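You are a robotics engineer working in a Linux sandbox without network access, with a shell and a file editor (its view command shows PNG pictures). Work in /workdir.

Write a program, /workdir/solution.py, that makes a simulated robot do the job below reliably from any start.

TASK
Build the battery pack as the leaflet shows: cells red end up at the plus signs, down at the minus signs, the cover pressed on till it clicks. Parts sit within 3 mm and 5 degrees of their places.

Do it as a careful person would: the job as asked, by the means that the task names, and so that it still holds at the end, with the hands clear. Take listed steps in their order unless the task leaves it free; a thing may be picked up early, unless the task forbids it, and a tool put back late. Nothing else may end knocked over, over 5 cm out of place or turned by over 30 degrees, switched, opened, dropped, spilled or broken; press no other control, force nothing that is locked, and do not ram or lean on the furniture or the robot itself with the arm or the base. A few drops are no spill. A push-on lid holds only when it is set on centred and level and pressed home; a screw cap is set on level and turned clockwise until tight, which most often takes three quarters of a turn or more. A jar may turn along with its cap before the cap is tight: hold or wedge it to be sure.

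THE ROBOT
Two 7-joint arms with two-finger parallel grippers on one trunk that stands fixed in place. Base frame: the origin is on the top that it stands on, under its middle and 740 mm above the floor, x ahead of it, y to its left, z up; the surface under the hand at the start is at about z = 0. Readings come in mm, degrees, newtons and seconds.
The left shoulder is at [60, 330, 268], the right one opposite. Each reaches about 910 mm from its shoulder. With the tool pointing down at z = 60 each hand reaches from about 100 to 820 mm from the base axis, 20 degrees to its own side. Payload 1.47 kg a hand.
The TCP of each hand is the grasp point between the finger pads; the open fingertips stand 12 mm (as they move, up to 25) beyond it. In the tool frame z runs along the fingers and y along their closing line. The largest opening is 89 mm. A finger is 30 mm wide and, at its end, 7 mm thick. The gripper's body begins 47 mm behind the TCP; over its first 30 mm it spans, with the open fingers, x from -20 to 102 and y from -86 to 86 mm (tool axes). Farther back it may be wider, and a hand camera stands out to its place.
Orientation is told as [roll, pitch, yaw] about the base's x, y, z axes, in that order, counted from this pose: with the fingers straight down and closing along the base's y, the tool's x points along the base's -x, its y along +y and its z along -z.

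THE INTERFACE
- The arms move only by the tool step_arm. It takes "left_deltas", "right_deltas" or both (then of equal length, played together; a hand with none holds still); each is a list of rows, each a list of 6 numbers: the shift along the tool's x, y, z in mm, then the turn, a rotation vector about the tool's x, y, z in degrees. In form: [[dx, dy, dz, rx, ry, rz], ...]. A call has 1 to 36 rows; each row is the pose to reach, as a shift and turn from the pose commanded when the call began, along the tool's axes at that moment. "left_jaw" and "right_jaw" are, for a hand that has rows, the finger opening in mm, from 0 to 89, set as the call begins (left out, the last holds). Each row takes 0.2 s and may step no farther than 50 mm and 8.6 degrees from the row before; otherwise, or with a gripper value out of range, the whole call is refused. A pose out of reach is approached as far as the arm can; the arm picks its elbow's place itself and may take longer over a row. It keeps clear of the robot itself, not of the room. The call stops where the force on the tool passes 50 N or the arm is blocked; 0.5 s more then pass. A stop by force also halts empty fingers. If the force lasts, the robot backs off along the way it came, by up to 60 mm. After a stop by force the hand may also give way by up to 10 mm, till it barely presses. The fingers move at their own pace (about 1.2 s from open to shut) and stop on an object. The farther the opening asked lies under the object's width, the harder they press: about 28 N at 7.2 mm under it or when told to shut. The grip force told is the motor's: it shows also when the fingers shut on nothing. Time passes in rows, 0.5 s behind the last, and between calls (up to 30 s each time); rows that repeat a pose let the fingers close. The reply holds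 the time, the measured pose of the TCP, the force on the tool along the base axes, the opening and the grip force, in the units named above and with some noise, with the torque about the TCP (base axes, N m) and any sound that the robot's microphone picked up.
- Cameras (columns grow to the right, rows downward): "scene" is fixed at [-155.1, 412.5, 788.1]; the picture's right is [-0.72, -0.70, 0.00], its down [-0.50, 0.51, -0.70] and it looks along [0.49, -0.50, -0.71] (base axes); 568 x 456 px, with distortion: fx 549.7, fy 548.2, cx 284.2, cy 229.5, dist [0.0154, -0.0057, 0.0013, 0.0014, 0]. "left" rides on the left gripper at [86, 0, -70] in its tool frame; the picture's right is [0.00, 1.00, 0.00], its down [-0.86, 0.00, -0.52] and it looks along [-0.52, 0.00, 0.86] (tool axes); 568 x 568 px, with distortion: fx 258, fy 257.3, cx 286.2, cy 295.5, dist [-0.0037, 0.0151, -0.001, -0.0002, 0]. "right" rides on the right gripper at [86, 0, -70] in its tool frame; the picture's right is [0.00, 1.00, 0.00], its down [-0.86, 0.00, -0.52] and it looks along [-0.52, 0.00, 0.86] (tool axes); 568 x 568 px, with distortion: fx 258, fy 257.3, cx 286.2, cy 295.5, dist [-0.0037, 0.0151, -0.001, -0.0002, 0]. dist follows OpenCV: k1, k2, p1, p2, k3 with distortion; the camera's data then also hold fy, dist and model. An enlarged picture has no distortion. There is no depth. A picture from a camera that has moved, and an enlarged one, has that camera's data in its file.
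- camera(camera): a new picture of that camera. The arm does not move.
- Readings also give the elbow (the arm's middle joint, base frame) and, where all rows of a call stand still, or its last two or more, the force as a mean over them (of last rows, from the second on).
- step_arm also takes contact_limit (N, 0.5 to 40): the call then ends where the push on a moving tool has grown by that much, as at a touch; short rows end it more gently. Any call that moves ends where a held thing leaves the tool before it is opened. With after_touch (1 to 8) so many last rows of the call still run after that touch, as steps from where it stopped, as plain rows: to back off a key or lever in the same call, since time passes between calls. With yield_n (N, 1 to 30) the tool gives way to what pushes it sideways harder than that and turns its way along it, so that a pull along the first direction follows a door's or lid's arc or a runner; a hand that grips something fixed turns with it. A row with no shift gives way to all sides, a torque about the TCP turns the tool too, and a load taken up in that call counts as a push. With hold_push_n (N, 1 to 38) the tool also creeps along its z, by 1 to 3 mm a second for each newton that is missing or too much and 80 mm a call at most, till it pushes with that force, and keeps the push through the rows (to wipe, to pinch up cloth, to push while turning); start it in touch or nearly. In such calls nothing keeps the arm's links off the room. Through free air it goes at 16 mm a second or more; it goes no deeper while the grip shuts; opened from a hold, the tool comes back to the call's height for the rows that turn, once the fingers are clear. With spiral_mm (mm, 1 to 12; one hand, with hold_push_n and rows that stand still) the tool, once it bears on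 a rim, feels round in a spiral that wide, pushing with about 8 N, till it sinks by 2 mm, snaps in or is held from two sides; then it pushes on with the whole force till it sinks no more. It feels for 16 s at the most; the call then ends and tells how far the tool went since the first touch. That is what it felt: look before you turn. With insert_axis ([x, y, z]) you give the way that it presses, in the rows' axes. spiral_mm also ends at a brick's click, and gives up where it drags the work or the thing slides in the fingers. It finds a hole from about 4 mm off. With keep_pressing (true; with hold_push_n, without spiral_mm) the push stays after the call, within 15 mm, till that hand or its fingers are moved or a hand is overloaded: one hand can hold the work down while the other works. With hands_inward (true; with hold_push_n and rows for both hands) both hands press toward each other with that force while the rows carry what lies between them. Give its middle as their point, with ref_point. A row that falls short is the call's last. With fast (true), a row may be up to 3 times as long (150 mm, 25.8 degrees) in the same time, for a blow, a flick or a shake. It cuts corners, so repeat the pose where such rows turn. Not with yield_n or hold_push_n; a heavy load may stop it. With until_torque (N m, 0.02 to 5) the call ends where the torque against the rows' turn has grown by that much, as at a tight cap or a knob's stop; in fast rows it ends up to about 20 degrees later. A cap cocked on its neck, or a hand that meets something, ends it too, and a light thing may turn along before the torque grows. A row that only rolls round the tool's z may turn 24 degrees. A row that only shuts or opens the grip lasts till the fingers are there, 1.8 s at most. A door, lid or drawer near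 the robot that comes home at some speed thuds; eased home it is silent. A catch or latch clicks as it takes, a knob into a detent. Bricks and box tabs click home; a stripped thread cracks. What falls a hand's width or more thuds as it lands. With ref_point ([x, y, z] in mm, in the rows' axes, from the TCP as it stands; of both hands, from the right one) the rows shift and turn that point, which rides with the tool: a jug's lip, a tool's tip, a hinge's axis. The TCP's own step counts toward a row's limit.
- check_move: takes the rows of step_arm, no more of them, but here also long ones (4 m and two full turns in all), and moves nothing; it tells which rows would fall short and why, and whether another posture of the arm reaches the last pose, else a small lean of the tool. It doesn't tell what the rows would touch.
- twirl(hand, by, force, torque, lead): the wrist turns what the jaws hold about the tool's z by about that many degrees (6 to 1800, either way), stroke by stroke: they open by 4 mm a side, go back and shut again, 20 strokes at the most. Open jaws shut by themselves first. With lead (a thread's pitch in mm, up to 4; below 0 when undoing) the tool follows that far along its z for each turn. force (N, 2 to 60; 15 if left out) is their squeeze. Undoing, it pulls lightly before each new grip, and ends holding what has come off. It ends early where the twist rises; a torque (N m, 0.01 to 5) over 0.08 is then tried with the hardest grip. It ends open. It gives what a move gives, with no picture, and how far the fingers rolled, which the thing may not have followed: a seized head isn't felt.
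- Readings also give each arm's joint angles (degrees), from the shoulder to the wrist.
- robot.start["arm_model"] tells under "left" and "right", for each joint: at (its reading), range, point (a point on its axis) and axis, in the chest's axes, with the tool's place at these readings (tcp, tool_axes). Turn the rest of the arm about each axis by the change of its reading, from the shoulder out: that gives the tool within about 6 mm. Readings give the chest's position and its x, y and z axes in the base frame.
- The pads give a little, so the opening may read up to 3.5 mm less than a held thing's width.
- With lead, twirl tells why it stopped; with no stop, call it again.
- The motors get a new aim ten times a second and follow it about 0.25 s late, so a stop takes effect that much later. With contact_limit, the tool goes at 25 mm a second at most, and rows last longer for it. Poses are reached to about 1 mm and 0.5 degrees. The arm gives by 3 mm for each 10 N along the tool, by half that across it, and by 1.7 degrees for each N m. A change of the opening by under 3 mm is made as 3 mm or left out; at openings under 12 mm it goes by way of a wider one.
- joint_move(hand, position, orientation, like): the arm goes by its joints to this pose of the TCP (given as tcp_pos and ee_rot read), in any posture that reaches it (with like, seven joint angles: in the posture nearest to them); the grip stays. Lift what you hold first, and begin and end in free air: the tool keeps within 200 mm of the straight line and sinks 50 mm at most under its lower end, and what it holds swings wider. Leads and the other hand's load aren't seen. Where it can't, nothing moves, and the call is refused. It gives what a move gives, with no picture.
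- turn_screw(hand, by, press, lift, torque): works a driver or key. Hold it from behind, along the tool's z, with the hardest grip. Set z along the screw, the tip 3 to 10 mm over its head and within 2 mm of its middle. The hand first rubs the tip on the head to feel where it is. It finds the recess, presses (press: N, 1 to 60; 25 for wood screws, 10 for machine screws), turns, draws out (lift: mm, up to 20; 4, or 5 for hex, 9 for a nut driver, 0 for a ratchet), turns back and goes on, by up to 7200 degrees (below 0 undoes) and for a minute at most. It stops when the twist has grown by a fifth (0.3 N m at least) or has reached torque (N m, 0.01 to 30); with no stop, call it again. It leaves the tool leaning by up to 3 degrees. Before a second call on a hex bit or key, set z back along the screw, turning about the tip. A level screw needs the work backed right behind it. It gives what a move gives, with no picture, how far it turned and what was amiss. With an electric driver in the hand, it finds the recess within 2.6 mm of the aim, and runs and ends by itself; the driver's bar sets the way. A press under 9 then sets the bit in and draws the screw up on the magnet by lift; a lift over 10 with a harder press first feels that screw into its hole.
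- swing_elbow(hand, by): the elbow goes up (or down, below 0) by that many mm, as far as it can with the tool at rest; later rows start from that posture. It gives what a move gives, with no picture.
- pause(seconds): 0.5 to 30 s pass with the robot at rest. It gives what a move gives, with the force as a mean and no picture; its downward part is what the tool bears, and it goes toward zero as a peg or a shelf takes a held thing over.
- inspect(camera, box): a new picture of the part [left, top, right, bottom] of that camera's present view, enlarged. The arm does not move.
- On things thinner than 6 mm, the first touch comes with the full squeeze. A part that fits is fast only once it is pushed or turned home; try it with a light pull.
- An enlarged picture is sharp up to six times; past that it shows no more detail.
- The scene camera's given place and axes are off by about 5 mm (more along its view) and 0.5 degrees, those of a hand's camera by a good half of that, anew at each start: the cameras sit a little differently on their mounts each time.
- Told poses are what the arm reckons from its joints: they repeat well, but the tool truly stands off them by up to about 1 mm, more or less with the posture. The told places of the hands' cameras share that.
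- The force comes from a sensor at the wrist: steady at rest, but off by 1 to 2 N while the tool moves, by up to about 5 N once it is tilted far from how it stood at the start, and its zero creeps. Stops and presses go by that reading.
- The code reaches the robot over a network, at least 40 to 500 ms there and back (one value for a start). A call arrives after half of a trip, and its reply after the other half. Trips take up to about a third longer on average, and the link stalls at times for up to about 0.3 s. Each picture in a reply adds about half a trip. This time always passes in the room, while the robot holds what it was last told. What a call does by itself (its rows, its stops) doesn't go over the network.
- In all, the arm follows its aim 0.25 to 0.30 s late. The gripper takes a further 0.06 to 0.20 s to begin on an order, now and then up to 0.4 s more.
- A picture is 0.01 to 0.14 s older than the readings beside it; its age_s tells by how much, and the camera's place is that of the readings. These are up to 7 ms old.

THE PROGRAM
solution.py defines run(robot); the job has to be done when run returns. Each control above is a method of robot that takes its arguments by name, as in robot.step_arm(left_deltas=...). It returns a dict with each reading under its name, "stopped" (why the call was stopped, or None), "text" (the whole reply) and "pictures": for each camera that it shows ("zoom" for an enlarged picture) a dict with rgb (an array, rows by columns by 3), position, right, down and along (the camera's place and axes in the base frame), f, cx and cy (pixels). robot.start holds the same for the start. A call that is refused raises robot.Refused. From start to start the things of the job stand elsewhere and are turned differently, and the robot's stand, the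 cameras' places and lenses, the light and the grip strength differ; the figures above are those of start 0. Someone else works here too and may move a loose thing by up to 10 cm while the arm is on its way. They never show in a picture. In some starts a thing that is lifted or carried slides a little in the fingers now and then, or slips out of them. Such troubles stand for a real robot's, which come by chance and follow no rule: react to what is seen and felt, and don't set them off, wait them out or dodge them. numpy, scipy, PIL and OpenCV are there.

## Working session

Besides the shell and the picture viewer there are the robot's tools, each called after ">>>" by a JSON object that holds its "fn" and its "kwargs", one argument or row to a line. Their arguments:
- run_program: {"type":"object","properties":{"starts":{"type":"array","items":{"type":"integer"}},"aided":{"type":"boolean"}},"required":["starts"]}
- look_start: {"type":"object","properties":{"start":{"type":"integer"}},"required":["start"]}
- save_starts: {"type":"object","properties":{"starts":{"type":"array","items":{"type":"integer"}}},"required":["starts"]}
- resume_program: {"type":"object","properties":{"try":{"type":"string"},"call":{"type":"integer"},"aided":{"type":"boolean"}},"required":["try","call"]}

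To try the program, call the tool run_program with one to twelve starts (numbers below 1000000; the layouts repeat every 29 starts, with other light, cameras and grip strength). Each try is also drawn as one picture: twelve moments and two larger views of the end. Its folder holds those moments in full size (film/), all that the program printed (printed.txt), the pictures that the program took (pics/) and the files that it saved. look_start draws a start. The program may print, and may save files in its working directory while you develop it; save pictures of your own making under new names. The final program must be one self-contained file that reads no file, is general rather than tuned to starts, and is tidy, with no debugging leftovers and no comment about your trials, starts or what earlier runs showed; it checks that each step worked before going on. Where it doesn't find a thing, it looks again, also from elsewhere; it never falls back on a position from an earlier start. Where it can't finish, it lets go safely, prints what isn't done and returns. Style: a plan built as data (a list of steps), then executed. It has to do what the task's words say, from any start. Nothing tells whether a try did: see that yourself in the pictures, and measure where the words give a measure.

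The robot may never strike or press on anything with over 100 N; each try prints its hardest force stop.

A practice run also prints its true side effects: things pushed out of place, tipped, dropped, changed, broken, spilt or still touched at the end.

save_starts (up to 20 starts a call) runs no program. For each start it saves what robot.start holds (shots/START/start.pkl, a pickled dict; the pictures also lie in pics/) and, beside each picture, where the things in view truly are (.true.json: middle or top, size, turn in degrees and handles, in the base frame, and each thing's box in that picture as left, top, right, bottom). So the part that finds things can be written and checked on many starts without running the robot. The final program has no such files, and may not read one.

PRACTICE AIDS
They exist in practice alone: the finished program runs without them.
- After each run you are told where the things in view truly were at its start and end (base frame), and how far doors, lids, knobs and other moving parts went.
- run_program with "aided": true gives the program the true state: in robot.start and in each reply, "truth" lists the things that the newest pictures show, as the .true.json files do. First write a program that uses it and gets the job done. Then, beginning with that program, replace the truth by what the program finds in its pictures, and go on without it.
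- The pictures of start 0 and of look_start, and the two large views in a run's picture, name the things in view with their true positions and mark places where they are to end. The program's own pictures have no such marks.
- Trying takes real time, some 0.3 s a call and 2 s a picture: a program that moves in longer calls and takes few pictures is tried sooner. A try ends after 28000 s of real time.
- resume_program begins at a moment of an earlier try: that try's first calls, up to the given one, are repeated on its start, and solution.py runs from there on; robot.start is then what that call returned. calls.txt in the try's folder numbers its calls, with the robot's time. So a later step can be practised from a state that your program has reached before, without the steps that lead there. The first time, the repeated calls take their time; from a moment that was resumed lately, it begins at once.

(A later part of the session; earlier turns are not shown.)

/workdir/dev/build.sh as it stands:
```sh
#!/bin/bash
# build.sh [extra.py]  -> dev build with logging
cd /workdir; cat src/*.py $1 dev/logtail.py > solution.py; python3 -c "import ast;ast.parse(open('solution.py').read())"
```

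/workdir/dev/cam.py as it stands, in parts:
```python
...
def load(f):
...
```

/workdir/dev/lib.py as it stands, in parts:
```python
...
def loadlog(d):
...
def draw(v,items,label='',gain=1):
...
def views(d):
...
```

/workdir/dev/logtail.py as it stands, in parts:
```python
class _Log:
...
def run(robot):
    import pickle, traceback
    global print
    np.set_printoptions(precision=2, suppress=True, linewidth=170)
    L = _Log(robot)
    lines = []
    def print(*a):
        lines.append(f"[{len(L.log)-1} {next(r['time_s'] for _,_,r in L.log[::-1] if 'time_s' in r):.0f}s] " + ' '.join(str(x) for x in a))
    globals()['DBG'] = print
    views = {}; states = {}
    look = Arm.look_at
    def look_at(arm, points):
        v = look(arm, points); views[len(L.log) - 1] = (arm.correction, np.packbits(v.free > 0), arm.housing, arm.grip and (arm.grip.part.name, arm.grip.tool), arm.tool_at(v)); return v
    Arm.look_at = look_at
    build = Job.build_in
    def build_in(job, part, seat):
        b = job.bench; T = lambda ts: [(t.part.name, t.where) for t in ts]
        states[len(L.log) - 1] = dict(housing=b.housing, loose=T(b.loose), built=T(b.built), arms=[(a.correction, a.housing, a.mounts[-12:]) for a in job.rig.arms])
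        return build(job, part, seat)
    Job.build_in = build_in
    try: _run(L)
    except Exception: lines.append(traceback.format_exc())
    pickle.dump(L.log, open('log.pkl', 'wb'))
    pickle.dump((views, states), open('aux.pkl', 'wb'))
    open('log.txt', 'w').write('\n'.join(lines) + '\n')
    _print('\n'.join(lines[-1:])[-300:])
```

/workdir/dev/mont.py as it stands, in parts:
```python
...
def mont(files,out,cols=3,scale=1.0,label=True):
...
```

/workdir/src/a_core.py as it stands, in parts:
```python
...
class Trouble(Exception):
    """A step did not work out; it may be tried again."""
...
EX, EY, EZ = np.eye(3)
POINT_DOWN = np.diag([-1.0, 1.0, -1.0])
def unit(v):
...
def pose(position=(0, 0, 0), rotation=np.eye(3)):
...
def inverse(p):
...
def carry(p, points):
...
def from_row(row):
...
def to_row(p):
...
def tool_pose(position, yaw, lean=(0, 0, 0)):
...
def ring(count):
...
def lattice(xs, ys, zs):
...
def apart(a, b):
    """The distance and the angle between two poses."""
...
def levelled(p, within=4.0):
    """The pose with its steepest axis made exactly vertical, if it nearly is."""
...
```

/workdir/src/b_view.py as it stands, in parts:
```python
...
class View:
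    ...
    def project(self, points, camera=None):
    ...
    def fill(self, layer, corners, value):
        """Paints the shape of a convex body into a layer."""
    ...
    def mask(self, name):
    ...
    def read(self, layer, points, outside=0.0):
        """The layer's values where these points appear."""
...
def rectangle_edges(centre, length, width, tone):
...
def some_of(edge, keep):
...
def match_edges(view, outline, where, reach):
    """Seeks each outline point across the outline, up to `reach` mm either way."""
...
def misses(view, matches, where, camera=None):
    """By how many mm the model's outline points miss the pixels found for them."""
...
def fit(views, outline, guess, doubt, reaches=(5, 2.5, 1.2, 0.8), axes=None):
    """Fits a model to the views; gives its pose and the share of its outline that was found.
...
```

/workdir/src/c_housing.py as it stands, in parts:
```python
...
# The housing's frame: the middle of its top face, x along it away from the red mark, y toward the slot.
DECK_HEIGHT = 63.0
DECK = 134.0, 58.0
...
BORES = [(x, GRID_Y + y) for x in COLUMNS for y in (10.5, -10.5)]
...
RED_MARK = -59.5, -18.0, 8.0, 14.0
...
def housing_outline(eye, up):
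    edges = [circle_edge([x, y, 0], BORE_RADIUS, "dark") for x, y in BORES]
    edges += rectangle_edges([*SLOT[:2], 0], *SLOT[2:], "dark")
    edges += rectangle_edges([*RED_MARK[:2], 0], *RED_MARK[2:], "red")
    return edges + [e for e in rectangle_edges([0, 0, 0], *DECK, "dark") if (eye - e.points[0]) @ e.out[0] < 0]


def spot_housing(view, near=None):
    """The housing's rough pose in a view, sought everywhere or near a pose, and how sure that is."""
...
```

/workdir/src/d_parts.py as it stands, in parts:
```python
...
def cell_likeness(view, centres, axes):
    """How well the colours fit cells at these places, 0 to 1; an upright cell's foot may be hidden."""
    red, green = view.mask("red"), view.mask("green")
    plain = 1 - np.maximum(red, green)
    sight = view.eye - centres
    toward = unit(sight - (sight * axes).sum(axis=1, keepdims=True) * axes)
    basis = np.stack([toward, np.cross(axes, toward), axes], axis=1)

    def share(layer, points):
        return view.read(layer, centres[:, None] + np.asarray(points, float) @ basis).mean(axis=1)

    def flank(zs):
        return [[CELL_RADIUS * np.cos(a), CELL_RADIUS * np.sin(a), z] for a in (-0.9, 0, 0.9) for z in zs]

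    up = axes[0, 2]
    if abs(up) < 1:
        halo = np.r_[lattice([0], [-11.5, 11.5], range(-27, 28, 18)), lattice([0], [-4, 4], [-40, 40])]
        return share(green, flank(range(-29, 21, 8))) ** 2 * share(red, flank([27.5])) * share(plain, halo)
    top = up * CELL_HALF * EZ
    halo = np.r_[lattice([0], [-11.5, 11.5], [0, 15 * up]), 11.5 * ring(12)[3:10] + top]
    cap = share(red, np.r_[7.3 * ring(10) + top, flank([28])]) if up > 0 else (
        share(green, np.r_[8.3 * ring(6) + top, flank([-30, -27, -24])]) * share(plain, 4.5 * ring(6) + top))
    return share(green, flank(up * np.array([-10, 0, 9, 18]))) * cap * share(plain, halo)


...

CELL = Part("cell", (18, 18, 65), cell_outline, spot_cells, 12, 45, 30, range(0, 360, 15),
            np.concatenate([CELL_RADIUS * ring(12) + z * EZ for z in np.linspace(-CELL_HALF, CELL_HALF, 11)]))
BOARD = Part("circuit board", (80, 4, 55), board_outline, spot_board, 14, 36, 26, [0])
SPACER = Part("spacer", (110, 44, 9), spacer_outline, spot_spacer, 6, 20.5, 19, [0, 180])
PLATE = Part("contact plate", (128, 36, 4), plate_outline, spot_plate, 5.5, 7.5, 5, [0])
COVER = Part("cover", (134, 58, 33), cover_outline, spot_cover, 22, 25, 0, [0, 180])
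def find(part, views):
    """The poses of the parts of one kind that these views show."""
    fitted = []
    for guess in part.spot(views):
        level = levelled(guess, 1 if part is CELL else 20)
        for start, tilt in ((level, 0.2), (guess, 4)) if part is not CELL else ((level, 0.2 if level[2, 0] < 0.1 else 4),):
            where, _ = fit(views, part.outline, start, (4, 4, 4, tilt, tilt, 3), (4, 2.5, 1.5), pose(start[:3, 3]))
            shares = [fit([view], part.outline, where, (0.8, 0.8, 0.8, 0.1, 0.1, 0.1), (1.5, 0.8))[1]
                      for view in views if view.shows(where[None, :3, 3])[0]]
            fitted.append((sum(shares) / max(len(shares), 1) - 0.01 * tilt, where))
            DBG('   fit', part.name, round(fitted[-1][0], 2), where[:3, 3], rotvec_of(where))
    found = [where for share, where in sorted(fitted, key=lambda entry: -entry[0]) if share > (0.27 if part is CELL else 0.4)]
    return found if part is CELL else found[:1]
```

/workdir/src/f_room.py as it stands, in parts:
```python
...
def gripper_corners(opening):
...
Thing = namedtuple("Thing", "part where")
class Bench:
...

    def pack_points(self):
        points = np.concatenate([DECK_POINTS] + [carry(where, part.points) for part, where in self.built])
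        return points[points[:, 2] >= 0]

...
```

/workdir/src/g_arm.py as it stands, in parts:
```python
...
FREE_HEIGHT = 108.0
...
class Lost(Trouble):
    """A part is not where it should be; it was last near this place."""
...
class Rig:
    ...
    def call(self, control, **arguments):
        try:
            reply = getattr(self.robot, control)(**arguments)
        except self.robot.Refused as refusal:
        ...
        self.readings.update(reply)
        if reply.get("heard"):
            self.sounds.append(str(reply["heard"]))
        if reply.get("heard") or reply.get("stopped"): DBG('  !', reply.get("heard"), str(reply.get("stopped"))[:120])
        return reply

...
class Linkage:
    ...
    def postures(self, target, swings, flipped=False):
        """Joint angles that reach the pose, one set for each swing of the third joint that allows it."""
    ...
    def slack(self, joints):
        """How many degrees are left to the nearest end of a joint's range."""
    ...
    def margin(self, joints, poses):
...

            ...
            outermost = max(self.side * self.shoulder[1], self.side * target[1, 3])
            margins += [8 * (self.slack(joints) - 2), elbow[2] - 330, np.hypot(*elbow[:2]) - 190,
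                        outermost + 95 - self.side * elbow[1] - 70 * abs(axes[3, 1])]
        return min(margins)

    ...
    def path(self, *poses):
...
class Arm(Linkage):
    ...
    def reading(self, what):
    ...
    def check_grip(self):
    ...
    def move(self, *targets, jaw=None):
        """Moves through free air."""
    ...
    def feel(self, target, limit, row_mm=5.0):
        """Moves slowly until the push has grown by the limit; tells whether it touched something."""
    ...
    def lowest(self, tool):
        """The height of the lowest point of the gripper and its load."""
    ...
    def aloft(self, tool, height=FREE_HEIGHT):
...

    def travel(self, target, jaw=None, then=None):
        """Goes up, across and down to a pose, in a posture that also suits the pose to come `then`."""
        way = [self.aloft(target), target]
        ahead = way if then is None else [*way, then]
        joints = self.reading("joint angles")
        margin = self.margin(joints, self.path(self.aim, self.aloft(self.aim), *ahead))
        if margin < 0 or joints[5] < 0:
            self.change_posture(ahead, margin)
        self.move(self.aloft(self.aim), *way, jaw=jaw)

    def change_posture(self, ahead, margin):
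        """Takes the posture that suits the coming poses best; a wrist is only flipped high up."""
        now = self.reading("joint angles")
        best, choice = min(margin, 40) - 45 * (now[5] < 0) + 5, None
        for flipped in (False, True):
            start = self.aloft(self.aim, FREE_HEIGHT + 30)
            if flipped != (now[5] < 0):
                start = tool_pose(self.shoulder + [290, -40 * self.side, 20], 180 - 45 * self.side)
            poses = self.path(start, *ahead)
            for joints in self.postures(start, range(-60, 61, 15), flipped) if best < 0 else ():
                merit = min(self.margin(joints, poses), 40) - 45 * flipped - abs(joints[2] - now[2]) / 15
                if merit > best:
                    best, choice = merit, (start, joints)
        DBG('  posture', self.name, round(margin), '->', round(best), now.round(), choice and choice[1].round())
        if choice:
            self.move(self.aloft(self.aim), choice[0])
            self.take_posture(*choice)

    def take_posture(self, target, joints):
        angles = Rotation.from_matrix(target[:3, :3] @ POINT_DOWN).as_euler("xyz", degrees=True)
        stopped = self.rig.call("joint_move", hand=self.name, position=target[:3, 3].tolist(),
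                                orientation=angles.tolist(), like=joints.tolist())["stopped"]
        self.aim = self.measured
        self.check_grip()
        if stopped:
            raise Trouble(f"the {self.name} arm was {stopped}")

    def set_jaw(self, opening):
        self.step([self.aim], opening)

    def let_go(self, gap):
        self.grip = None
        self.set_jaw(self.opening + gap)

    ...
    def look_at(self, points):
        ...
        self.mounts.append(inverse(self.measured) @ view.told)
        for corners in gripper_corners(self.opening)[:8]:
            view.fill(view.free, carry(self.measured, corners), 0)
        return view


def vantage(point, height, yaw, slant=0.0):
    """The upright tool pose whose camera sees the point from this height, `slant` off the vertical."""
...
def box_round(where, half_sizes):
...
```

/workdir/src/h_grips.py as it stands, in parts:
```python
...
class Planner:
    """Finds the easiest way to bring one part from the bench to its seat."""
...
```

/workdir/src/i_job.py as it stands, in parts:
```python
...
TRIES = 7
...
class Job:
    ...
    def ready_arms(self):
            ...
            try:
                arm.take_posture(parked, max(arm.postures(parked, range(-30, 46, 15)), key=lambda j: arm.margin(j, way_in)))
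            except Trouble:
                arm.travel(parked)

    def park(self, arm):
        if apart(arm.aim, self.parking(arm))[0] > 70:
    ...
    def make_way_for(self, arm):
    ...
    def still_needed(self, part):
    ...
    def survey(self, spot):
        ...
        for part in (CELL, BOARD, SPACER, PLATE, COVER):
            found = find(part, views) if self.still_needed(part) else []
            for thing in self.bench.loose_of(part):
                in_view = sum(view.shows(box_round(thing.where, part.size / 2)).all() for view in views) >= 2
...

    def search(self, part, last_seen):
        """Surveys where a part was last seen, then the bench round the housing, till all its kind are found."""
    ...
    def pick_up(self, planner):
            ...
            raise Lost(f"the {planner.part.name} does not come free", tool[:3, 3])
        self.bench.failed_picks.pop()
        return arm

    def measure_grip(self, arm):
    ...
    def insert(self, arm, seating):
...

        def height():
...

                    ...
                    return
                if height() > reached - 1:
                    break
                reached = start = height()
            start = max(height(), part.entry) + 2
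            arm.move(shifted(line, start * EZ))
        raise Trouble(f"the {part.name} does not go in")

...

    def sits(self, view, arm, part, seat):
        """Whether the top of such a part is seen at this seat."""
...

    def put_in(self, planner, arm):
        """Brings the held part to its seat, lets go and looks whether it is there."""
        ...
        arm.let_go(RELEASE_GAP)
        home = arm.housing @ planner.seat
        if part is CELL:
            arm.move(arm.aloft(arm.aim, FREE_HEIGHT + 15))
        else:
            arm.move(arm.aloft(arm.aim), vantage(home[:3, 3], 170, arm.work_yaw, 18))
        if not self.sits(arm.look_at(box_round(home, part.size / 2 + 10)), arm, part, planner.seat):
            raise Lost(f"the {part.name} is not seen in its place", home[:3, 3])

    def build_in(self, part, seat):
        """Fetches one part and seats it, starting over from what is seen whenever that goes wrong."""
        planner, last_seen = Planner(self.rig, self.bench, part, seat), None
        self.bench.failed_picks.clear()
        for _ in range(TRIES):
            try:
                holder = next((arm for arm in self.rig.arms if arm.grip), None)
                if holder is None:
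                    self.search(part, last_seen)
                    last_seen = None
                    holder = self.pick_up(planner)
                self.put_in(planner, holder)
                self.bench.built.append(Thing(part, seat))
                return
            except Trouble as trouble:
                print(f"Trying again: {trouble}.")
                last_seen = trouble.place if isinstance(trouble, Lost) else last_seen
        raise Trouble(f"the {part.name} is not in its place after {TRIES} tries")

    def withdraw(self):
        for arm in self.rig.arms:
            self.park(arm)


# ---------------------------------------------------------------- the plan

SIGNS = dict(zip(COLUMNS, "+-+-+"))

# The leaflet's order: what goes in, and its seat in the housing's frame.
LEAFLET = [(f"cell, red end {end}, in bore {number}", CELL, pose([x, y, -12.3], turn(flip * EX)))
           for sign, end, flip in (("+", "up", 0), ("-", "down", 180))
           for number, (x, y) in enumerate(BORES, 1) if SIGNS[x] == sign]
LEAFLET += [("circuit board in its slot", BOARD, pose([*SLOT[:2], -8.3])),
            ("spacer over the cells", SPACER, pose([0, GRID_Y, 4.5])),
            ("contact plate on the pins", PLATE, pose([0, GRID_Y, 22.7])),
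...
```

```bash
cd /workdir && cat dev/lib.py dev/t8.py dev/cost.py dev/t7.py; python3 - <<'E'
import pickle
for s in (1,3):
    L=pickle.load(open(f'runs/012_start{s}/log.pkl','rb'))
    print(s, L[1][2]['real'], L[-1][2]['real'])
L=pickle.load(open(f'runs/012_start3/log.pkl','rb'))
print(L[41][2]['text'])
print(L[0][2]['arm_model']['left']['range'])
E
python3 dev/t8.py '012_start3' 3 0.8 227 230 68
```

```text
import glob
exec(''.join(open(f).read() for f in sorted(glob.glob('/workdir/src/*.py'))))
np.set_printoptions(precision=2,suppress=True,linewidth=170)
import pickle
from mont import mont
def loadlog(d):
    L=pickle.load(open(glob.glob(f'/workdir/runs/{d}')[0]+'/log.pkl','rb'))
    for n,k,r in L:
        for p in r['pictures'].values(): p['rgb']=cv2.imdecode(p['rgb'],1)
    return L
def pics(L): return [(i,k.get('camera'),p,r) for i,(n,k,r) in enumerate(L) if i for p in r['pictures'].values()]
def meas(r,h): return pose(r[h+'_tcp_pos'],Rotation.from_euler('xyz',r[h+'_ee_rot'],degrees=True).as_matrix()@POINT_DOWN)
def draw(v,items,label='',gain=1):
    im=np.clip(v.rgb[:,:,::-1]*gain,0,255).astype(np.uint8).copy()
    for outline,w in items:
        for e in outline(carry(inverse(w),v.eye),w[2,:3]):
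            for p in v.project(carry(w,e.points)): cv2.circle(im,(int(p[0]*16),int(p[1]*16)),12,(255,255,0),-1,cv2.LINE_AA,4)
    cv2.putText(im,label,(4,16),0,0.55,(0,255,255),2)
    return im
DBG=print
def views(d):
    L=loadlog(d); A,_=pickle.load(open(glob.glob(f'/workdir/runs/{d}')[0]+'/aux.pkl','rb')); out={}
    for i,c,p,r in pics(L):
        v=View(p,A[i][0]); v.free=np.unpackbits(A[i][1]).reshape(v.free.shape).astype(np.float32); v.housing,v.grip,v.tool=A[i][2:5]; v.hand=c; v.truth=r.get('truth'); out[i]=v
    return out
from lib import *
import sys
L=loadlog(sys.argv[1]); P={i:p for i,c,p,r in pics(L)}
idx=[int(x) for x in sys.argv[4:]]
if not idx: print(list(P))
else: mont([draw(View(P[i]),[],str(i)) for i in idx],'/workdir/view/a.png',int(sys.argv[2]),float(sys.argv[3]))
import pickle,sys,glob,collections
for d in sorted(glob.glob('/workdir/runs/'+sys.argv[1])):
    L=pickle.load(open(d+'/log.pkl','rb')); c=collections.Counter(); n=collections.Counter()
    for name,k,r in L[1:]: c[name]+=r['real'][1]-r['real'][0]; n[name]+=1
    print(d[14:],{k:(n[k],round(v)) for k,v in c.items()},'span',round(L[1][2]['real'][0]%1e5),round(L[-1][2]['real'][1]-L[1][2]['real'][0]),'cpu',round(L[-1][2]['real'][2]))
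from lib import *
import lib
from tr import truth
import time,sys
names={'cell':'green cell','circuit board':'blue circuit board','spacer':'white cell spacer','contact plate':'yellow contact plate','cover':'red pack cover'}
for d in sorted(glob.glob('/workdir/runs/'+sys.argv[1])):
    n=d.split('/')[-1]; W=views(n); T=truth(int(n[9:])%29); K=sorted(W)
    for k in [int(l[1:].split()[0]) for l in open(d+'/log.txt') if 'survey' in l][:int(sys.argv[2]) if len(sys.argv)>2 else 9]:
        V=[W[j] for j in K[K.index(k)-2:K.index(k)+1]]; o=n[9:]+V[0].hand[0]
        for part in (CELL,BOARD,SPACER,PLATE,COVER):
            sh=[]; lib.DBG=lambda *a: sh.append(a[2:4]) if 'fit' in a[0] else None
            t=time.time(); G=find(part,V); t=time.time()-t
            C=np.array([t['centre'] for t in T if t['name']==names[part.name]])
            err=lambda p: np.linalg.norm(C-p,axis=1).min()
            good=[s for s,p in sh if err(p)<6]; bad=[s for s,p in sh if err(p)>=6]
            if G or max(bad+[0])>.25: o+=f' | {part.name[-5:]} {t:.0f}s'+(f' n={len(G)}' if part is CELL else '')+f' e{max([err(w[:3,3]) for w in G]+[0]):.1f}'+(f' t{angle_between(G[0][:3,2],EZ):.0f}' if G and part is not CELL else '')+f' {(min if part is CELL else max)(good or [0]):.2f}/{max(bad+[0]):.2f}'
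        print(o)
1 (1798107685.002388, 1798107687.9799237, 1.036734154) (1798107959.4369934, 1798107960.547072, 6.469132963)
3 (1798107684.9283152, 1798107688.1379318, 1.05036956) (1798108304.3636675, 1798108308.8754914, 23.321740156)
time_s: 76.3
left_tcp_pos: [351.5, -6.0, 98.9]
left_ee_rot: [-1.0, 0.6, 104.7]
left_contact_force: [0.2, 0.2, 1.1]
left_torque: [-0.05, 0.1, 0.0]
left_grip_width: 18.5
left_gripper_force: 28.5
left_joint angles: [-56.8, -23.4, 104.7, 131.8, 31.6, 45.4, -49.1]
left_elbow: [32.0, 195.3, 532.1]
right_tcp_pos: [340.0, -410.7, 269.8]
right_ee_rot: [0.2, 0.1, -89.7]
right_contact_force: [-0.1, -0.1, -0.2]
right_torque: [0.02, -0.02, 0.0]
right_grip_width: 88.8
right_gripper_force: 0.1
right_joint angles: [-39.3, -39.6, 17.9, 142.5, 11.9, 75.9, -118.5]
right_elbow: [-45.0, -223.9, 526.1]
left joints allow a turn about the tool's z of: [140.0, -240.0]
chest position: [0.1, 0.1, 267.9]
chest axes: [[1.0, 0.0, 0.0], [0.0, 1.0, 0.0], [0.0, 0.0, 1.0]]
stopped in row 22 (left hand): the force on the tool changed by as much as was asked; the commanded pose now lies on the row's line, as far along as the tool got
[[-175.0, 175.0], [-116.0, 118.0], [-175.0, 175.0], [-3.0, 181.0], [-175.0, 175.0], [-95.0, 178.0], [-175.0, 175.0]]
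```

View /workdir/view/a.png

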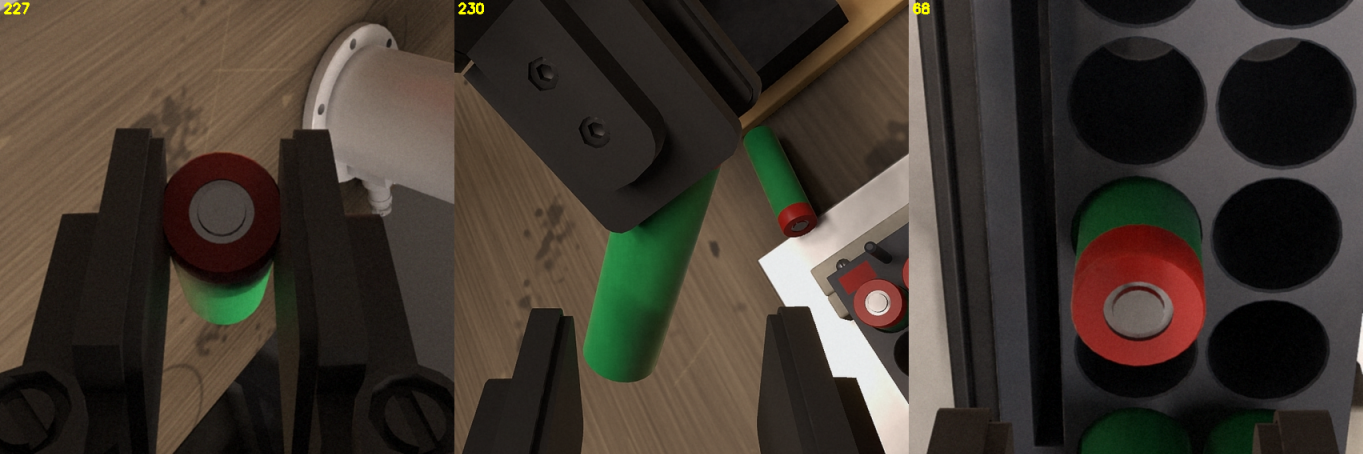

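```bash
cd /workdir/dev && cat > t11.py <<'E'
from lib import *
L=loadlog('012_start3'); W=views('012_start3')
v=W[230]; g=W[227]
where=g.tool@inverse(g.grip[1])
print(where[:3,3], where[:3,2], to_row(inverse(v.tool)@where), carry(inverse(where),v.eye))
im=draw(v,[(cell_outline,where)]); im[v.free==0]//=2
im2=draw(g,[(cell_outline,where)]); im2[g.free==0]//=2
mont([im,im2],'/workdir/view/a.png',2,1)
print(L[229][2]['right_grip_width'])
E
python3 t11.py
```

```text
[320.82   0.09 215.55] [0.66 0.48 0.58] [ 12.94   1.18  50.44 127.11   0.06 127.17] [-121.99    2.8    70.39]
34.3
```

View /workdir/view/a.png

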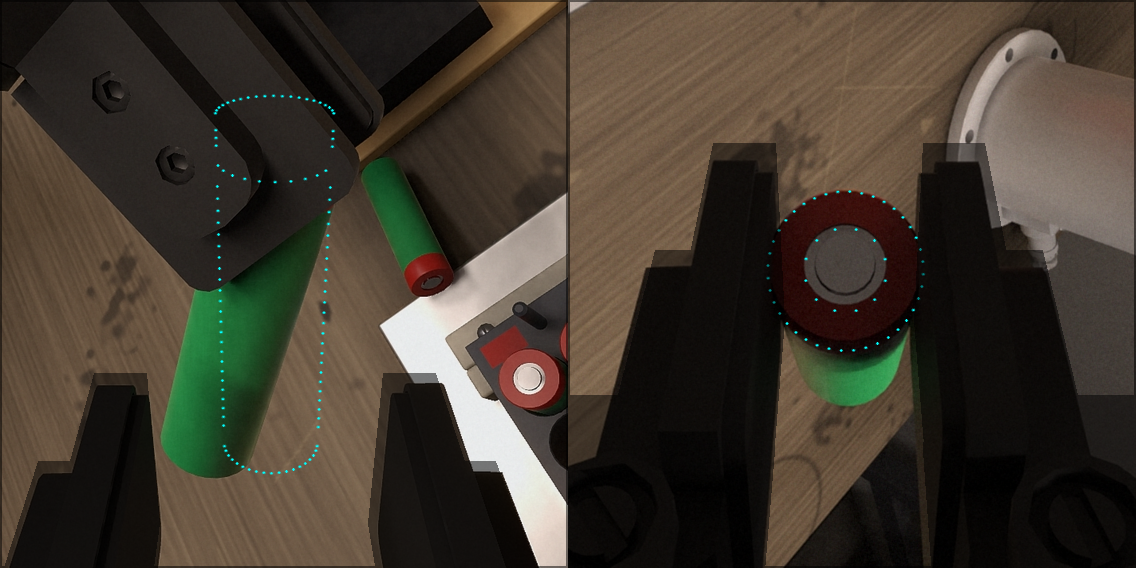

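```bash
cd /workdir && grep '^\[\(23\|29\|74\) ' runs/012_start3/log.txt | grep 'cell' | cut -c1-120; python3 dev/t8.py '012_start3' 3 0.7 19 21 23 70 72 74
```

```text
[23 41s]    cell 0.93 [271.48 237.82  46.98] [ 0.  0. -1.]
[23 41s]    cell 0.9 [322.28 311.37  47.65] [ 0.  0. -1.]
[23 41s]    cell 0.89 [371.66 236.95  47.29] [-0.  0. -1.]
[23 41s]    cell 0.78 [320.9  211.91  47.61] [ 0.  0. -1.]
[23 41s]    cell 0.75 [207.07 189.22  35.29] [0. 0. 1.]
[23 41s]    cell 0.69 [215.64 293.86  34.56] [0. 0. 1.]
[23 41s]    cell 0.67 [315.09  88.06  16.96] [-0.12 -0.99  0.08]
[23 41s]    cell 0.63 [321.16 262.36  48.71] [0. 0. 1.]
[23 41s]    cell 0.58 [401.93 276.14  48.18] [0. 0. 1.]
[23 41s]    cell 0.43 [321.34  83.75  46.37] [ 0.  0. -1.]
[23 41s]    fit cell 0.6 [272.24 237.31  48.1 ] [179.96  -0.     0.  ]
[23 41s]    fit cell 0.63 [322.41 312.23  48.18] [-179.99   -0.     -0.08]
[23 41s]    fit cell 0.64 [372.   236.72  48.28] [-180.      0.     -0.11]
[23 41s]    fit cell 0.56 [321.96 212.55  47.39] [-179.98    0.     -0.11]
[23 41s]    fit cell 0.81 [207.26 189.42  35.39] [0.12 0.03 0.  ]
[23 41s]    fit cell 0.71 [216.01 292.99  36.17] [-0.    0.01  0.  ]
[23 41s]    fit cell 0.5 [315.54  90.    19.2 ] [ 58.75 -65.19  68.17]
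[23 41s]    fit cell 0.63 [322.2  262.31  47.78] [ 0.   -0.03  0.  ]
[23 41s]    fit cell 0.61 [402.76 278.05  45.48] [0.05 0.05 0.  ]
[23 41s]    fit cell 0.03 [321.78  83.38  45.83] [-179.98    0.      0.01]
[29 51s]    cell 0.9 [317.15  91.09  19.04] [-0.07 -0.99  0.13]
[29 51s]    cell 0.65 [418.15 159.07  46.36] [0. 0. 1.]
[29 51s]    cell 0.52 [209.05 189.19  35.94] [0. 0. 1.]
[29 51s]    cell 0.43 [323.79 263.09  45.22] [0. 0. 1.]
[29 51s]    cell 0.42 [274.19 232.8   51.52] [-0.  0. -1.]
[29 51s]    cell 0.35 [377.92 259.19  44.17] [ 0.  0. -1.]
[29 51s]    cell 0.33 [409.13 294.    34.47] [0. 0. 1.]
[29 51s]    cell 0.31 [324.22 301.65  63.04] [ 0.08 -0.99  0.07]
[29 51s]    cell 0.3 [214.53 300.62  30.84] [0. 0. 1.]
[29 51s]    cell 0.26 [322.67 205.74  52.88] [-0.  0. -1.]
[29 51s]    fit cell 0.6 [317.03  90.86  18.62] [ 55.58 -59.71  72.34]
[29 51s]    fit cell 0.65 [418.6  161.91  45.79] [0.07 0.01 0.  ]
[29 51s]    fit cell 0.57 [209.13 188.08  37.1 ] [-0.    0.01 -0.  ]
[29 51s]    fit cell 0.37 [323.42 263.69  46.77] [-0.01 -0.01  0.  ]
[29 51s]    fit cell 0.62 [274.   233.46  51.3 ] [179.99   0.     0.02]
[29 51s]    fit cell 0.33 [377.96 258.08  44.13] [180.    -0.     0.01]
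[29 51s]    fit cell 0.55 [408.91 294.43  33.96] [0. 0. 0.]
[29 51s]    fit cell 0.57 [324.01 302.74  64.55] [ 69.4  -66.18  72.69]
[29 51s]    fit cell 0.57 [214.68 301.77  30.3 ] [ 0.01 -0.03  0.  ]
[29 51s]    fit cell 0.62 [323.14 209.79  51.01] [179.99  -0.     0.02]
[74 130s]    cell 0.84 [317.14  89.8   20.73] [-0.07 -0.98  0.16]
[74 130s]    cell 0.3 [322.45 324.36  48.3 ] [ 0.  0. -1.]
[74 130s]    cell 0.3 [322.61 317.65  52.55] [ 0.  0. -1.]
[74 130s]    fit cell 0.66 [317.55  89.39  19.79] [ 55.39 -59.47  72.36]
[74 130s]    fit cell 0.45 [323.24 325.29  49.28] [180.     0.     0.01]
[74 130s]    fit cell 0.45 [323.36 318.85  53.39] [180.     0.     0.01]
```

View /workdir/view/a.png

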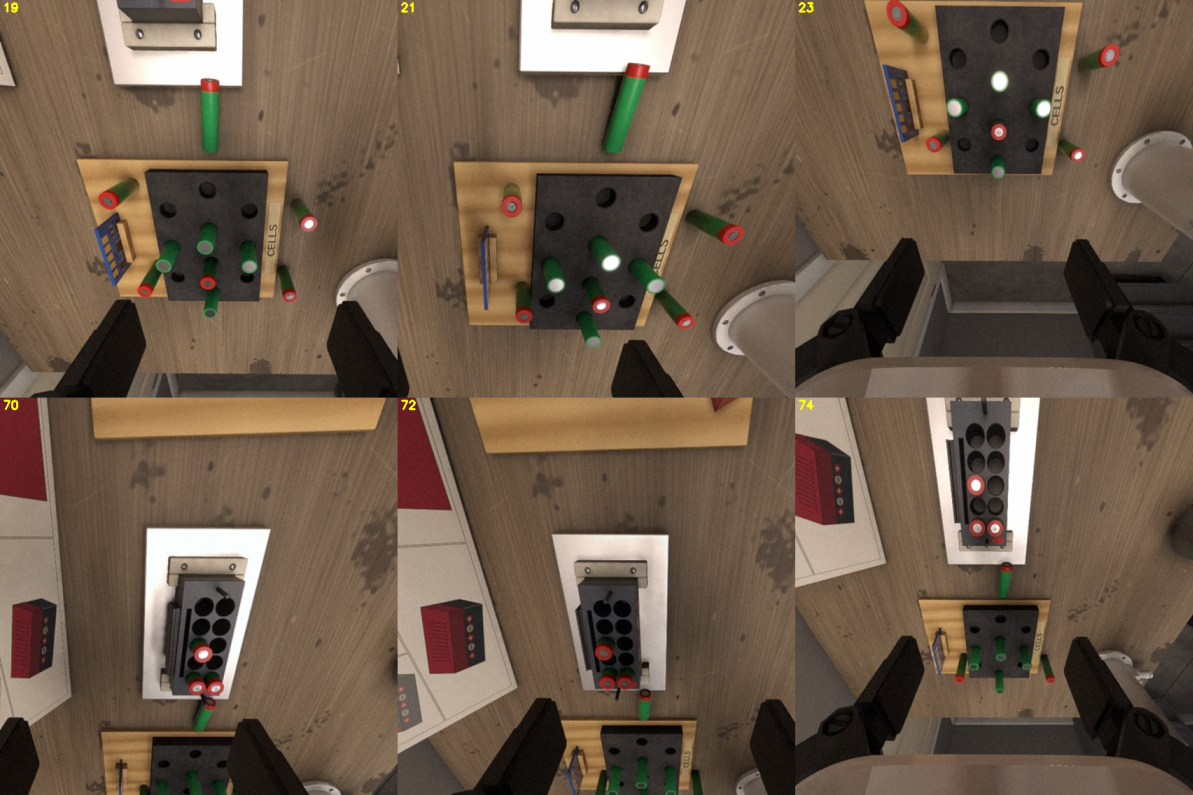

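```bash
cd /workdir/dev && cat > t11.py <<'E'
from lib import *
W=views('012_start3')
ims=[]
for i in (19,21,23):
    v=W[i]; c=np.array([[417,161,45.5]])
    print(cell_likeness(v,c,EZ[None]))
    p=v.project(c)[0].astype(int)
    m=np.stack([0*v.free,v.mask('green'),v.mask('red')],2)*255
    for a in (v.rgb[...,::-1],m):
        a=np.pad(a,((40,40),(40,40),(0,0)))[p[1]:p[1]+80,p[0]:p[0]+80]
        ims.append(cv2.resize(a.astype(np.uint8),None,fx=3,fy=3,interpolation=0))
    t=unit((v.eye-c[0])*[1,1,0])
    print([ [int(v.read(v.rgb[...,k],c+9*t+z*EZ)[0]) for k in range(3)] for z in (-25,-10,0,9,18,28)])
mont(ims,'/workdir/view/a.png',6,1)
for d in ('009*','010*'):
    L=loadlog(d)
    T=[r['truth'] for n,k,r in L if r.get('truth')]
    for t in T[-3:]:
        print([(x['name'][-6:],x.get('centre'),x.get('size')) for x in t if 'cell' != x['name'][-4:]]+[x['centre'] for x in t if 'cell'==x['name'][-4:]][:1])
E
python3 t11.py | cut -c1-700
```

```text
[0.46]
[[75, 60, 30], [67, 59, 29], [53, 58, 26], [41, 58, 26], [36, 63, 30], [134, 25, 15]]
[0.07]
[[90, 69, 31], [100, 84, 41], [105, 92, 46], [96, 92, 46], [81, 85, 40], [116, 46, 26]]
[0.13]
[[101, 78, 40], [81, 69, 35], [68, 65, 31], [57, 63, 32], [54, 62, 30], [128, 24, 18]]
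[(' board', [366.0, -150.0, 54.0], [80.0, 4.0, 55.0]), ('spacer', [356.0, -161.0, 87.0], [110.0, 44.0, 9.0]), (' plate', [355.0, -160.0, 94.0], [128.0, 36.0, 4.0]), (' cover', [362.0, -159.0, 94.0], [134.0, 58.0, 33.0]), ('ousing', [349.0, -150.0, 52.0], [134.0, 66.0, 77.0]), ('ck jig', [345.0, -150.0, 16.0], [220.0, 130.0, 32.0]), [352.0, -108.0, 50.0]]
[(' board', [366.0, -150.0, 55.0], [80.0, 4.0, 55.0]), ('spacer', [356.0, -161.0, 87.0], [110.0, 44.0, 9.0]), (' plate', [355.0, -160.0, 94.0], [128.0, 36.0, 4.0]), (' cover', [361.0, -159.0, 87.0], [134.0, 58.0, 33.0]), ('ousing', [349.0, -150.0, 53.0], [134.0, 66.0, 77.0]), ('ck jig', [345.0, -150.0, 16.0], [220.0, 130.0, 32.0]), [352.0, -108.0, 51.0]]
[(' board', [366.0, -150.0, 55.0], [80.0, 4.0, 55.0]), ('spacer', [355.0, -162.0, 87.0], [110.0, 44.0, 9.0]), (' plate', [350.0, -163.0, 94.0], [128.0, 36.0, 4.0]), (' cover', [351.0, -164.0, 87.0], [134.0, 58.0, 33.0]), ('ousing', [349.0, -150.0, 53.0], [134.0, 66.0, 77.0]), ('ck jig', [345.0, -150.0, 16.0], [220.0, 130.0, 32.0]), [352.0, -108.0, 51.0]]
```

View /workdir/view/a.png

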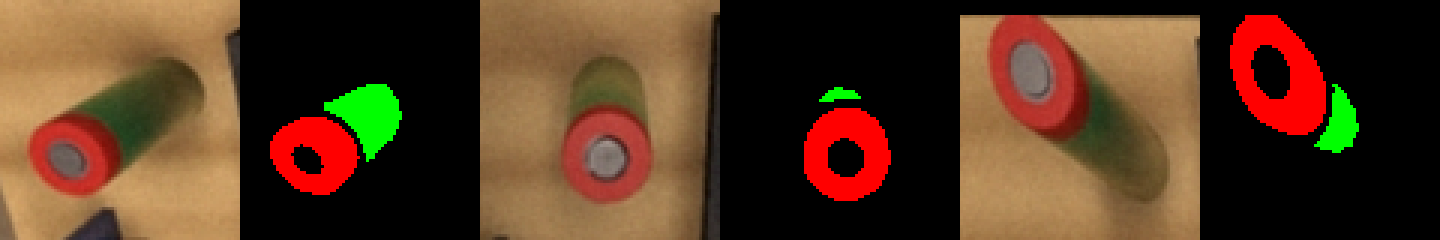

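```bash
cd /workdir/dev && cat > t11.py <<'E'
from lib import *
import lib
lib.DBG=lambda *a:None
for d in ('009*','010*'):
    L=loadlog(d)
    print([ [x['centre'][2] for x in r['truth'] if x['name'][-4:] in ('acer','late','over')] for n,k,r in L if r.get('truth')][-14:])
sets=[]
for d in ('011*','012_start1','012_start3'):
    W=views(d); K=sorted(W)
    for ks in (K[:3],K[3:6]):
        V=[W[k] for k in ks]
        G=[spot_housing(v)[0] for v in V]
        P=[fit([v],housing_outline,g,(5,5,5,1,1,3),(3,2,1,0.7))[0] for v,g in zip(V,G)]
        M=[match_edges(v,housing_outline,p,1.0) for v,p in zip(V,P)]
        def moved(pts,q):
            pts=pts.copy(); B=np.array(BORES)
            d=np.linalg.norm(pts[:,None,:2]-B,axis=2); b=abs(d.min(1)-9.7)<0.01
            o=unit(pts[:,:2]-B[d.argmin(1)])
            slot=~b&(abs(pts[:,1]-21)<2.7)&(abs(pts[:,0])<41)
            red=~b&(abs(pts[:,0]+59.5)<4.1)&(abs(pts[:,1]+18)<7.1)
            deck=~b&~slot&~red
            pts[b,:2]+=o[b]*q[0]
            pts[slot,2]+=q[1]; pts[red,2]+=q[2]; pts[red,:2]+=q[3:5]; pts[slot,1]+=q[5]+q[6]*np.sign(pts[slot,1]-21); pts[deck,2]+=q[7]
            return pts
        def err(x):
            return np.concatenate([misses(v,m._replace(points=moved(m.points,x[:8])),p@from_row(r)) for v,m,p,r in zip(V,M,P,x[8:].reshape(-1,6))]+[x*0.01])
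        s=least_squares(err,np.zeros(8+18),loss='cauchy',f_scale=0.12)
        print(d,V[0].hand,s.x[:8],np.median(abs(s.fun)).round(3))
E
python3 t11.py | cut -c1-500
```

```text
[[87.0, 94.0, 26.0], [87.0, 94.0, 26.0], [87.0, 94.0, 26.0], [87.0, 94.0, 33.0], [87.0, 94.0, 171.0], [87.0, 94.0, 171.0], [87.0, 94.0, 113.0], [87.0, 94.0, 113.0], [87.0, 94.0, 100.0], [87.0, 94.0, 99.0], [87.0, 94.0, 98.0], [87.0, 94.0, 94.0], [87.0, 94.0, 87.0], [87.0, 94.0, 87.0]]
[]
011* right [-0.08  0.13  0.41  0.01  0.08  0.04 -0.05  0.04] 0.054
011* left [-0.07  0.04  0.37 -0.03  0.04  0.03 -0.08 -0.19] 0.049
012_start1 right [-0.07  0.13  0.46  0.04  0.06  0.02 -0.05  0.04] 0.049
012_start1 left [-0.02  0.13  0.23 -0.14  0.02 -0.   -0.03 -0.04] 0.046
012_start3 right [-0.03  0.11  0.35 -0.    0.05  0.01  0.    0.02] 0.047
012_start3 left [-0.04  0.07  0.34 -0.08 -0.02 -0.01 -0.04 -0.15] 0.046
```

```bash
cd /workdir && cat > dev/ed.py <<'E'
def rep(p,*pairs):
    import glob
    p=glob.glob('/workdir/src/'+p+'*')[0] if len(p)==1 else p
    s=open(p).read()
    for a,b in zip(pairs[::2],pairs[1::2]):
        assert s.count(a)==1,(s.count(a),a)
        s=s.replace(a,b)
    open(p,'w').write(s)
def span(p,a,b,new):
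    import glob
    p=glob.glob('/workdir/src/'+p+'*')[0]
    s=open(p).read(); assert s.count(a)==1,(s.count(a),a)
    i=s.index(a); j=s.index(b,i+1) if b else len(s)
    open(p,'w').write(s[:i]+new+s[j:])
E
cd dev && python3 - <<'E'
from ed import *
rep('c','DECK_HEIGHT = 63.0','DECK_HEIGHT = 62.0','rectangle_edges([*RED_MARK[:2], 0]','rectangle_edges([*RED_MARK[:2], 0.35]')
rep('d','spot_cells, 12, 45, 30','spot_cells, 12, 44, 30','spot_board, 14, 36, 26','spot_board, 14, 35, 26','6, 20.5, 19,','6, 21, 19,','5.5, 7.5, 5,','5.5, 8, 5,',
'    return share(green, flank(up * np.array([-10, 0, 9, 18]))) * cap * share(plain, halo)',
'    return (0.4 + 0.6 * share(green, flank(up * np.array([-10, 0, 9, 18])))) * cap * share(plain, halo)',
'''    cap = share(red, np.r_[7.3 * ring(10) + top, flank([28])]) if up > 0 else (
        share(green, np.r_[8.3 * ring(6) + top, flank([-30, -27, -24])]) * share(plain, 4.5 * ring(6) + top))
''','''    if up > 0:
        cap = share(red, np.r_[7.3 * ring(10) + top, flank([28])]) * share(plain, 2 * ring(6) + top)
    else:
        cap = share(green, np.r_[8.3 * ring(6) + top, flank([-30, -27, -24])]) * share(plain, 4.5 * ring(6) + top)
''',
'''            fitted.append((sum(shares) / max(len(shares), 1) - 0.01 * tilt, where))
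''','''            fitted.append((np.mean(sorted(shares)[-2:]) - 0.01 * tilt if len(shares) > 1 else 0, where))
''',
'share > (0.27 if part is CELL else 0.4)','share > (0.35 if part is CELL else 0.45)')
rep('g','''            margins += [8 * (self.slack(joints) - 2), elbow[2] - 330, np.hypot(*elbow[:2]) - 190,
''','''            margins += [8 * (self.slack(joints) - 2), 85 - abs(joints[2]), elbow[2] - 330, np.hypot(*elbow[:2]) - 190,
''')
span('g','    def travel(','    def take_posture(','''    def travel(self, target, jaw=None, then=None):
        """Goes up, across and down to a pose, in a posture that also suits the pose to come `then`."""
        if jaw is not None and self.lowest(self.aim) < FREE_HEIGHT - 15:
            self.move(self.aloft(self.aim))
        way = [self.aloft(target), target]
        self.change_posture(way if then is None else [*way, then])
        self.move(self.aloft(self.aim), *way, jaw=jaw)

    def change_posture(self, ahead):
        """Takes another posture if the present one does not suit the coming poses; a wrist is only flipped high up."""
        now = self.reading("joint angles")
        margin = self.margin(now, self.path(self.aim, self.aloft(self.aim), *ahead))
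        best, choice = min(margin, 40) - 45 * (now[5] < 0) + 3, None
        for flipped in (False, True):
            if best > 0:
                break
            start = self.aloft(self.aim, FREE_HEIGHT + 30)
            if flipped != (now[5] < 0):
                start = tool_pose(self.shoulder + [290, -40 * self.side, 20], 180 - 45 * self.side)
            poses = self.path(start, *ahead)
            for joints in self.postures(start, range(-60, 61, 15), flipped):
                merit = min(self.margin(joints, poses), 40) - 45 * flipped - abs(joints[2]) / 15
                if merit > best:
                    best, choice = merit, (start, joints)
        if margin < 0 or choice: DBG('  posture', self.name, round(margin), '->', round(best), now.round(), choice and choice[1].round())
        if choice:
            self.move(self.aloft(self.aim), choice[0])
            self.take_posture(*choice)

''')
span('g','    def take_posture(','    def set_jaw(','''    def take_posture(self, target, joints):
        """Goes to a pose by the joints; tells whether there was a way."""
        angles = Rotation.from_matrix(target[:3, :3] @ POINT_DOWN).as_euler("xyz", degrees=True)
        try:
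            stopped = self.rig.call("joint_move", hand=self.name, position=target[:3, 3].tolist(),
                                    orientation=angles.tolist(), like=joints.tolist())["stopped"]
        except Trouble:
            return False
        self.aim = self.measured
        self.check_grip()
        if stopped:
            raise Trouble(f"the {self.name} arm was {stopped}")
        return True

''')
rep('g','''        if reply.get("heard") or reply.get("stopped"): DBG('  !', reply.get("heard"), str(reply.get("stopped"))[:120])''',
'''        if reply.get("heard") or 'as was asked' not in (reply.get("stopped") or 'as was asked'): DBG('  !', reply.get("heard"), str(reply.get("stopped"))[:160])''',
'''        for corners in gripper_corners(self.opening)[:8]:
            view.fill(view.free, carry(self.measured, corners), 0)
''','''        for arm in self.rig.arms:
            if apart(arm.measured, self.measured)[0] < 150:
                for corners in gripper_corners(arm.opening)[:8]:
                    view.fill(view.free, carry(arm.measured, corners), 0)
''')
rep('i','''            try:
                arm.take_posture(parked, max(arm.postures(parked, range(-30, 46, 15)), key=lambda j: arm.margin(j, way_in)))
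            except Trouble:
                arm.travel(parked)
''','''            joints = max(arm.postures(parked, range(-30, 46, 15)), key=lambda j: arm.margin(j, way_in))
            if not arm.take_posture(parked, joints):
                arm.travel(parked)
''',
'''            found = find(part, views) if self.still_needed(part) else []
''','''            seats = [arm.housing @ thing.where for thing in self.bench.built if thing.part is part]
            found = find(part, views) if self.still_needed(part) else []
            found = [where for where in found if all(apart(where, seat)[0] > 12 for seat in seats)]
''',
'''                if height() > reached - 1:
                    break
                reached = start = height()
''','''                if height() > reached - 1:
                    break
                reached = start = height()
            if height() > part.entry + 8:
                raise Trouble(f"something is in the way of the {part.name}")
''')
span('i','    def sits(','    def put_in(','''    def sits(self, arm, part, seat):
        """Whether the top of such a part is seen at this seat."""
        def top(eye, up):
            level = seat[2, 3] + part.size[2] / 2 - 5
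            return [some_of(edge, carry(seat, edge.points)[:, 2] > level) for edge in part.outline(eye, up)]

        home = arm.housing @ seat
        view = arm.look_at(box_round(home, part.size / 2 + 10))
        seen, share = fit([view], top, home, (0.8, 0.8, 2, 0.7, 0.7, 0.7), (2.5, 1.2, 0.7))
        DBG('  sits', round(share, 2), to_row(inverse(home) @ seen))
        return share > 0.45 and (np.abs(to_row(inverse(home) @ seen)) < (2.5, 2.5, 4, 3, 3, 3)).all()

    def look_over(self, arm, part, seat):
        """Whether the part is seen at its seat, from one side or else from another."""
        self.make_way_for(arm)
        for swing in (0, 50):
            arm.travel(vantage((arm.housing @ seat)[:3, 3], 170, arm.work_yaw + swing * arm.side, 18), 70)
            if self.sits(arm, part, seat):
                return True
        return False

''')
span('i','''        home = arm.housing @ planner.seat
''','# ---------------------------------------------------------------- the plan','''        arm.move(arm.aloft(arm.aim, FREE_HEIGHT + 15))
        if not (part is CELL and self.sits(arm, part, planner.seat) or self.look_over(arm, part, planner.seat)):
            raise Lost(f"the {part.name} is not seen in its place", (arm.housing @ planner.seat)[:3, 3])

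    def set_down(self, arm):
        """Puts the held part on a free spot of the bench, and tells where."""
        spot, held = self.bench.free_spot(), arm.grip.tool
        upright = tool_pose(spot, 180 - 45 * arm.side)
        tool = pose(spot, (levelled(upright @ inverse(held), 30) @ held)[:3, :3])
        self.make_way_for(arm)
        arm.travel(arm.aloft(tool, 70))
        arm.feel(arm.aloft(tool, -4), 4)
        arm.let_go(16)
        arm.move(arm.aloft(arm.aim))
        return spot

    def holder(self):
        return next((arm for arm in self.rig.arms if arm.grip), None)

    def build_in(self, part, seat):
        """Fetches one part and seats it, starting over from what is seen whenever that goes wrong."""
        planner, last_seen, tries_in_hand = Planner(self.rig, self.bench, part, seat), None, 0
        self.bench.failed_picks.clear()
        for _ in range(TRIES):
            try:
                if self.holder() and tries_in_hand >= 2:
                    last_seen = self.set_down(self.holder())
                if not self.holder():
                    if last_seen is not None and self.bench.at_housing(last_seen) and self.look_over(self.rig.left, part, seat):
                        break
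                    self.search(part, last_seen)
                    last_seen, tries_in_hand = None, 0
                    self.pick_up(planner)
                tries_in_hand += 1
                self.put_in(planner, self.holder())
                break
            except Trouble as trouble:
                print(f"Trying again: {trouble}.")
                last_seen = trouble.place if isinstance(trouble, Lost) else last_seen
        else:
            raise Trouble(f"the {part.name} is not in its place after {TRIES} tries")
        self.bench.built.append(Thing(part, seat))

    def withdraw(self):
        """Sets down what is still held and takes the hands away."""
        for arm in sorted(self.rig.arms, key=lambda a: a.grip is None):
            try:
                if arm.grip:
                    self.set_down(arm)
                self.park(arm)
            except Trouble as trouble:
                print(f"The {arm.name} hand is not clear: {trouble}.")


''')
rep('i','''        self.bench.failed_picks.pop()
        return arm
''','''        self.bench.failed_picks.pop()
''')
rep('f','''    def pack_points(self):''','''    def at_housing(self, point):
        return (np.abs(carry(inverse(self.housing), point)[:2]) < (90, 60)).all()

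    def free_spot(self):
        """The spot between the robot and the housing that is farthest from the loose things."""
        def room(spot):
            return min([np.linalg.norm(where[:3, 3] - spot) for _, where in self.loose] + [200 - abs(spot[1]) / 10])

        return max(lattice([self.housing[0, 3] - 140], range(-120, 121, 20), [0]), key=room)

    def pack_points(self):''')
E
cat > show.sh <<'E'
#!/bin/bash
# show.sh run-glob : troubles only
for d in /workdir/runs/$1; do echo "== ${d##*/}"; grep -v '   fit\|   cell\|Done\|calib\|agreement\|  take \|  shut\|in hand\|  sits\|  pick\|  posture\|insert \[0 0\]' $d/log.txt | cut -c1-${2:-150} | head -${3:-14}; tail -1 $d/log.txt | cut -c1-80; done
E
chmod +x show.sh; cd ..; sed -i 's/lines\[-1:\])\[-300:\]/lines[-1:])[:100]/' dev/logtail.py; dev/build.sh
```

```text
(no output)
```

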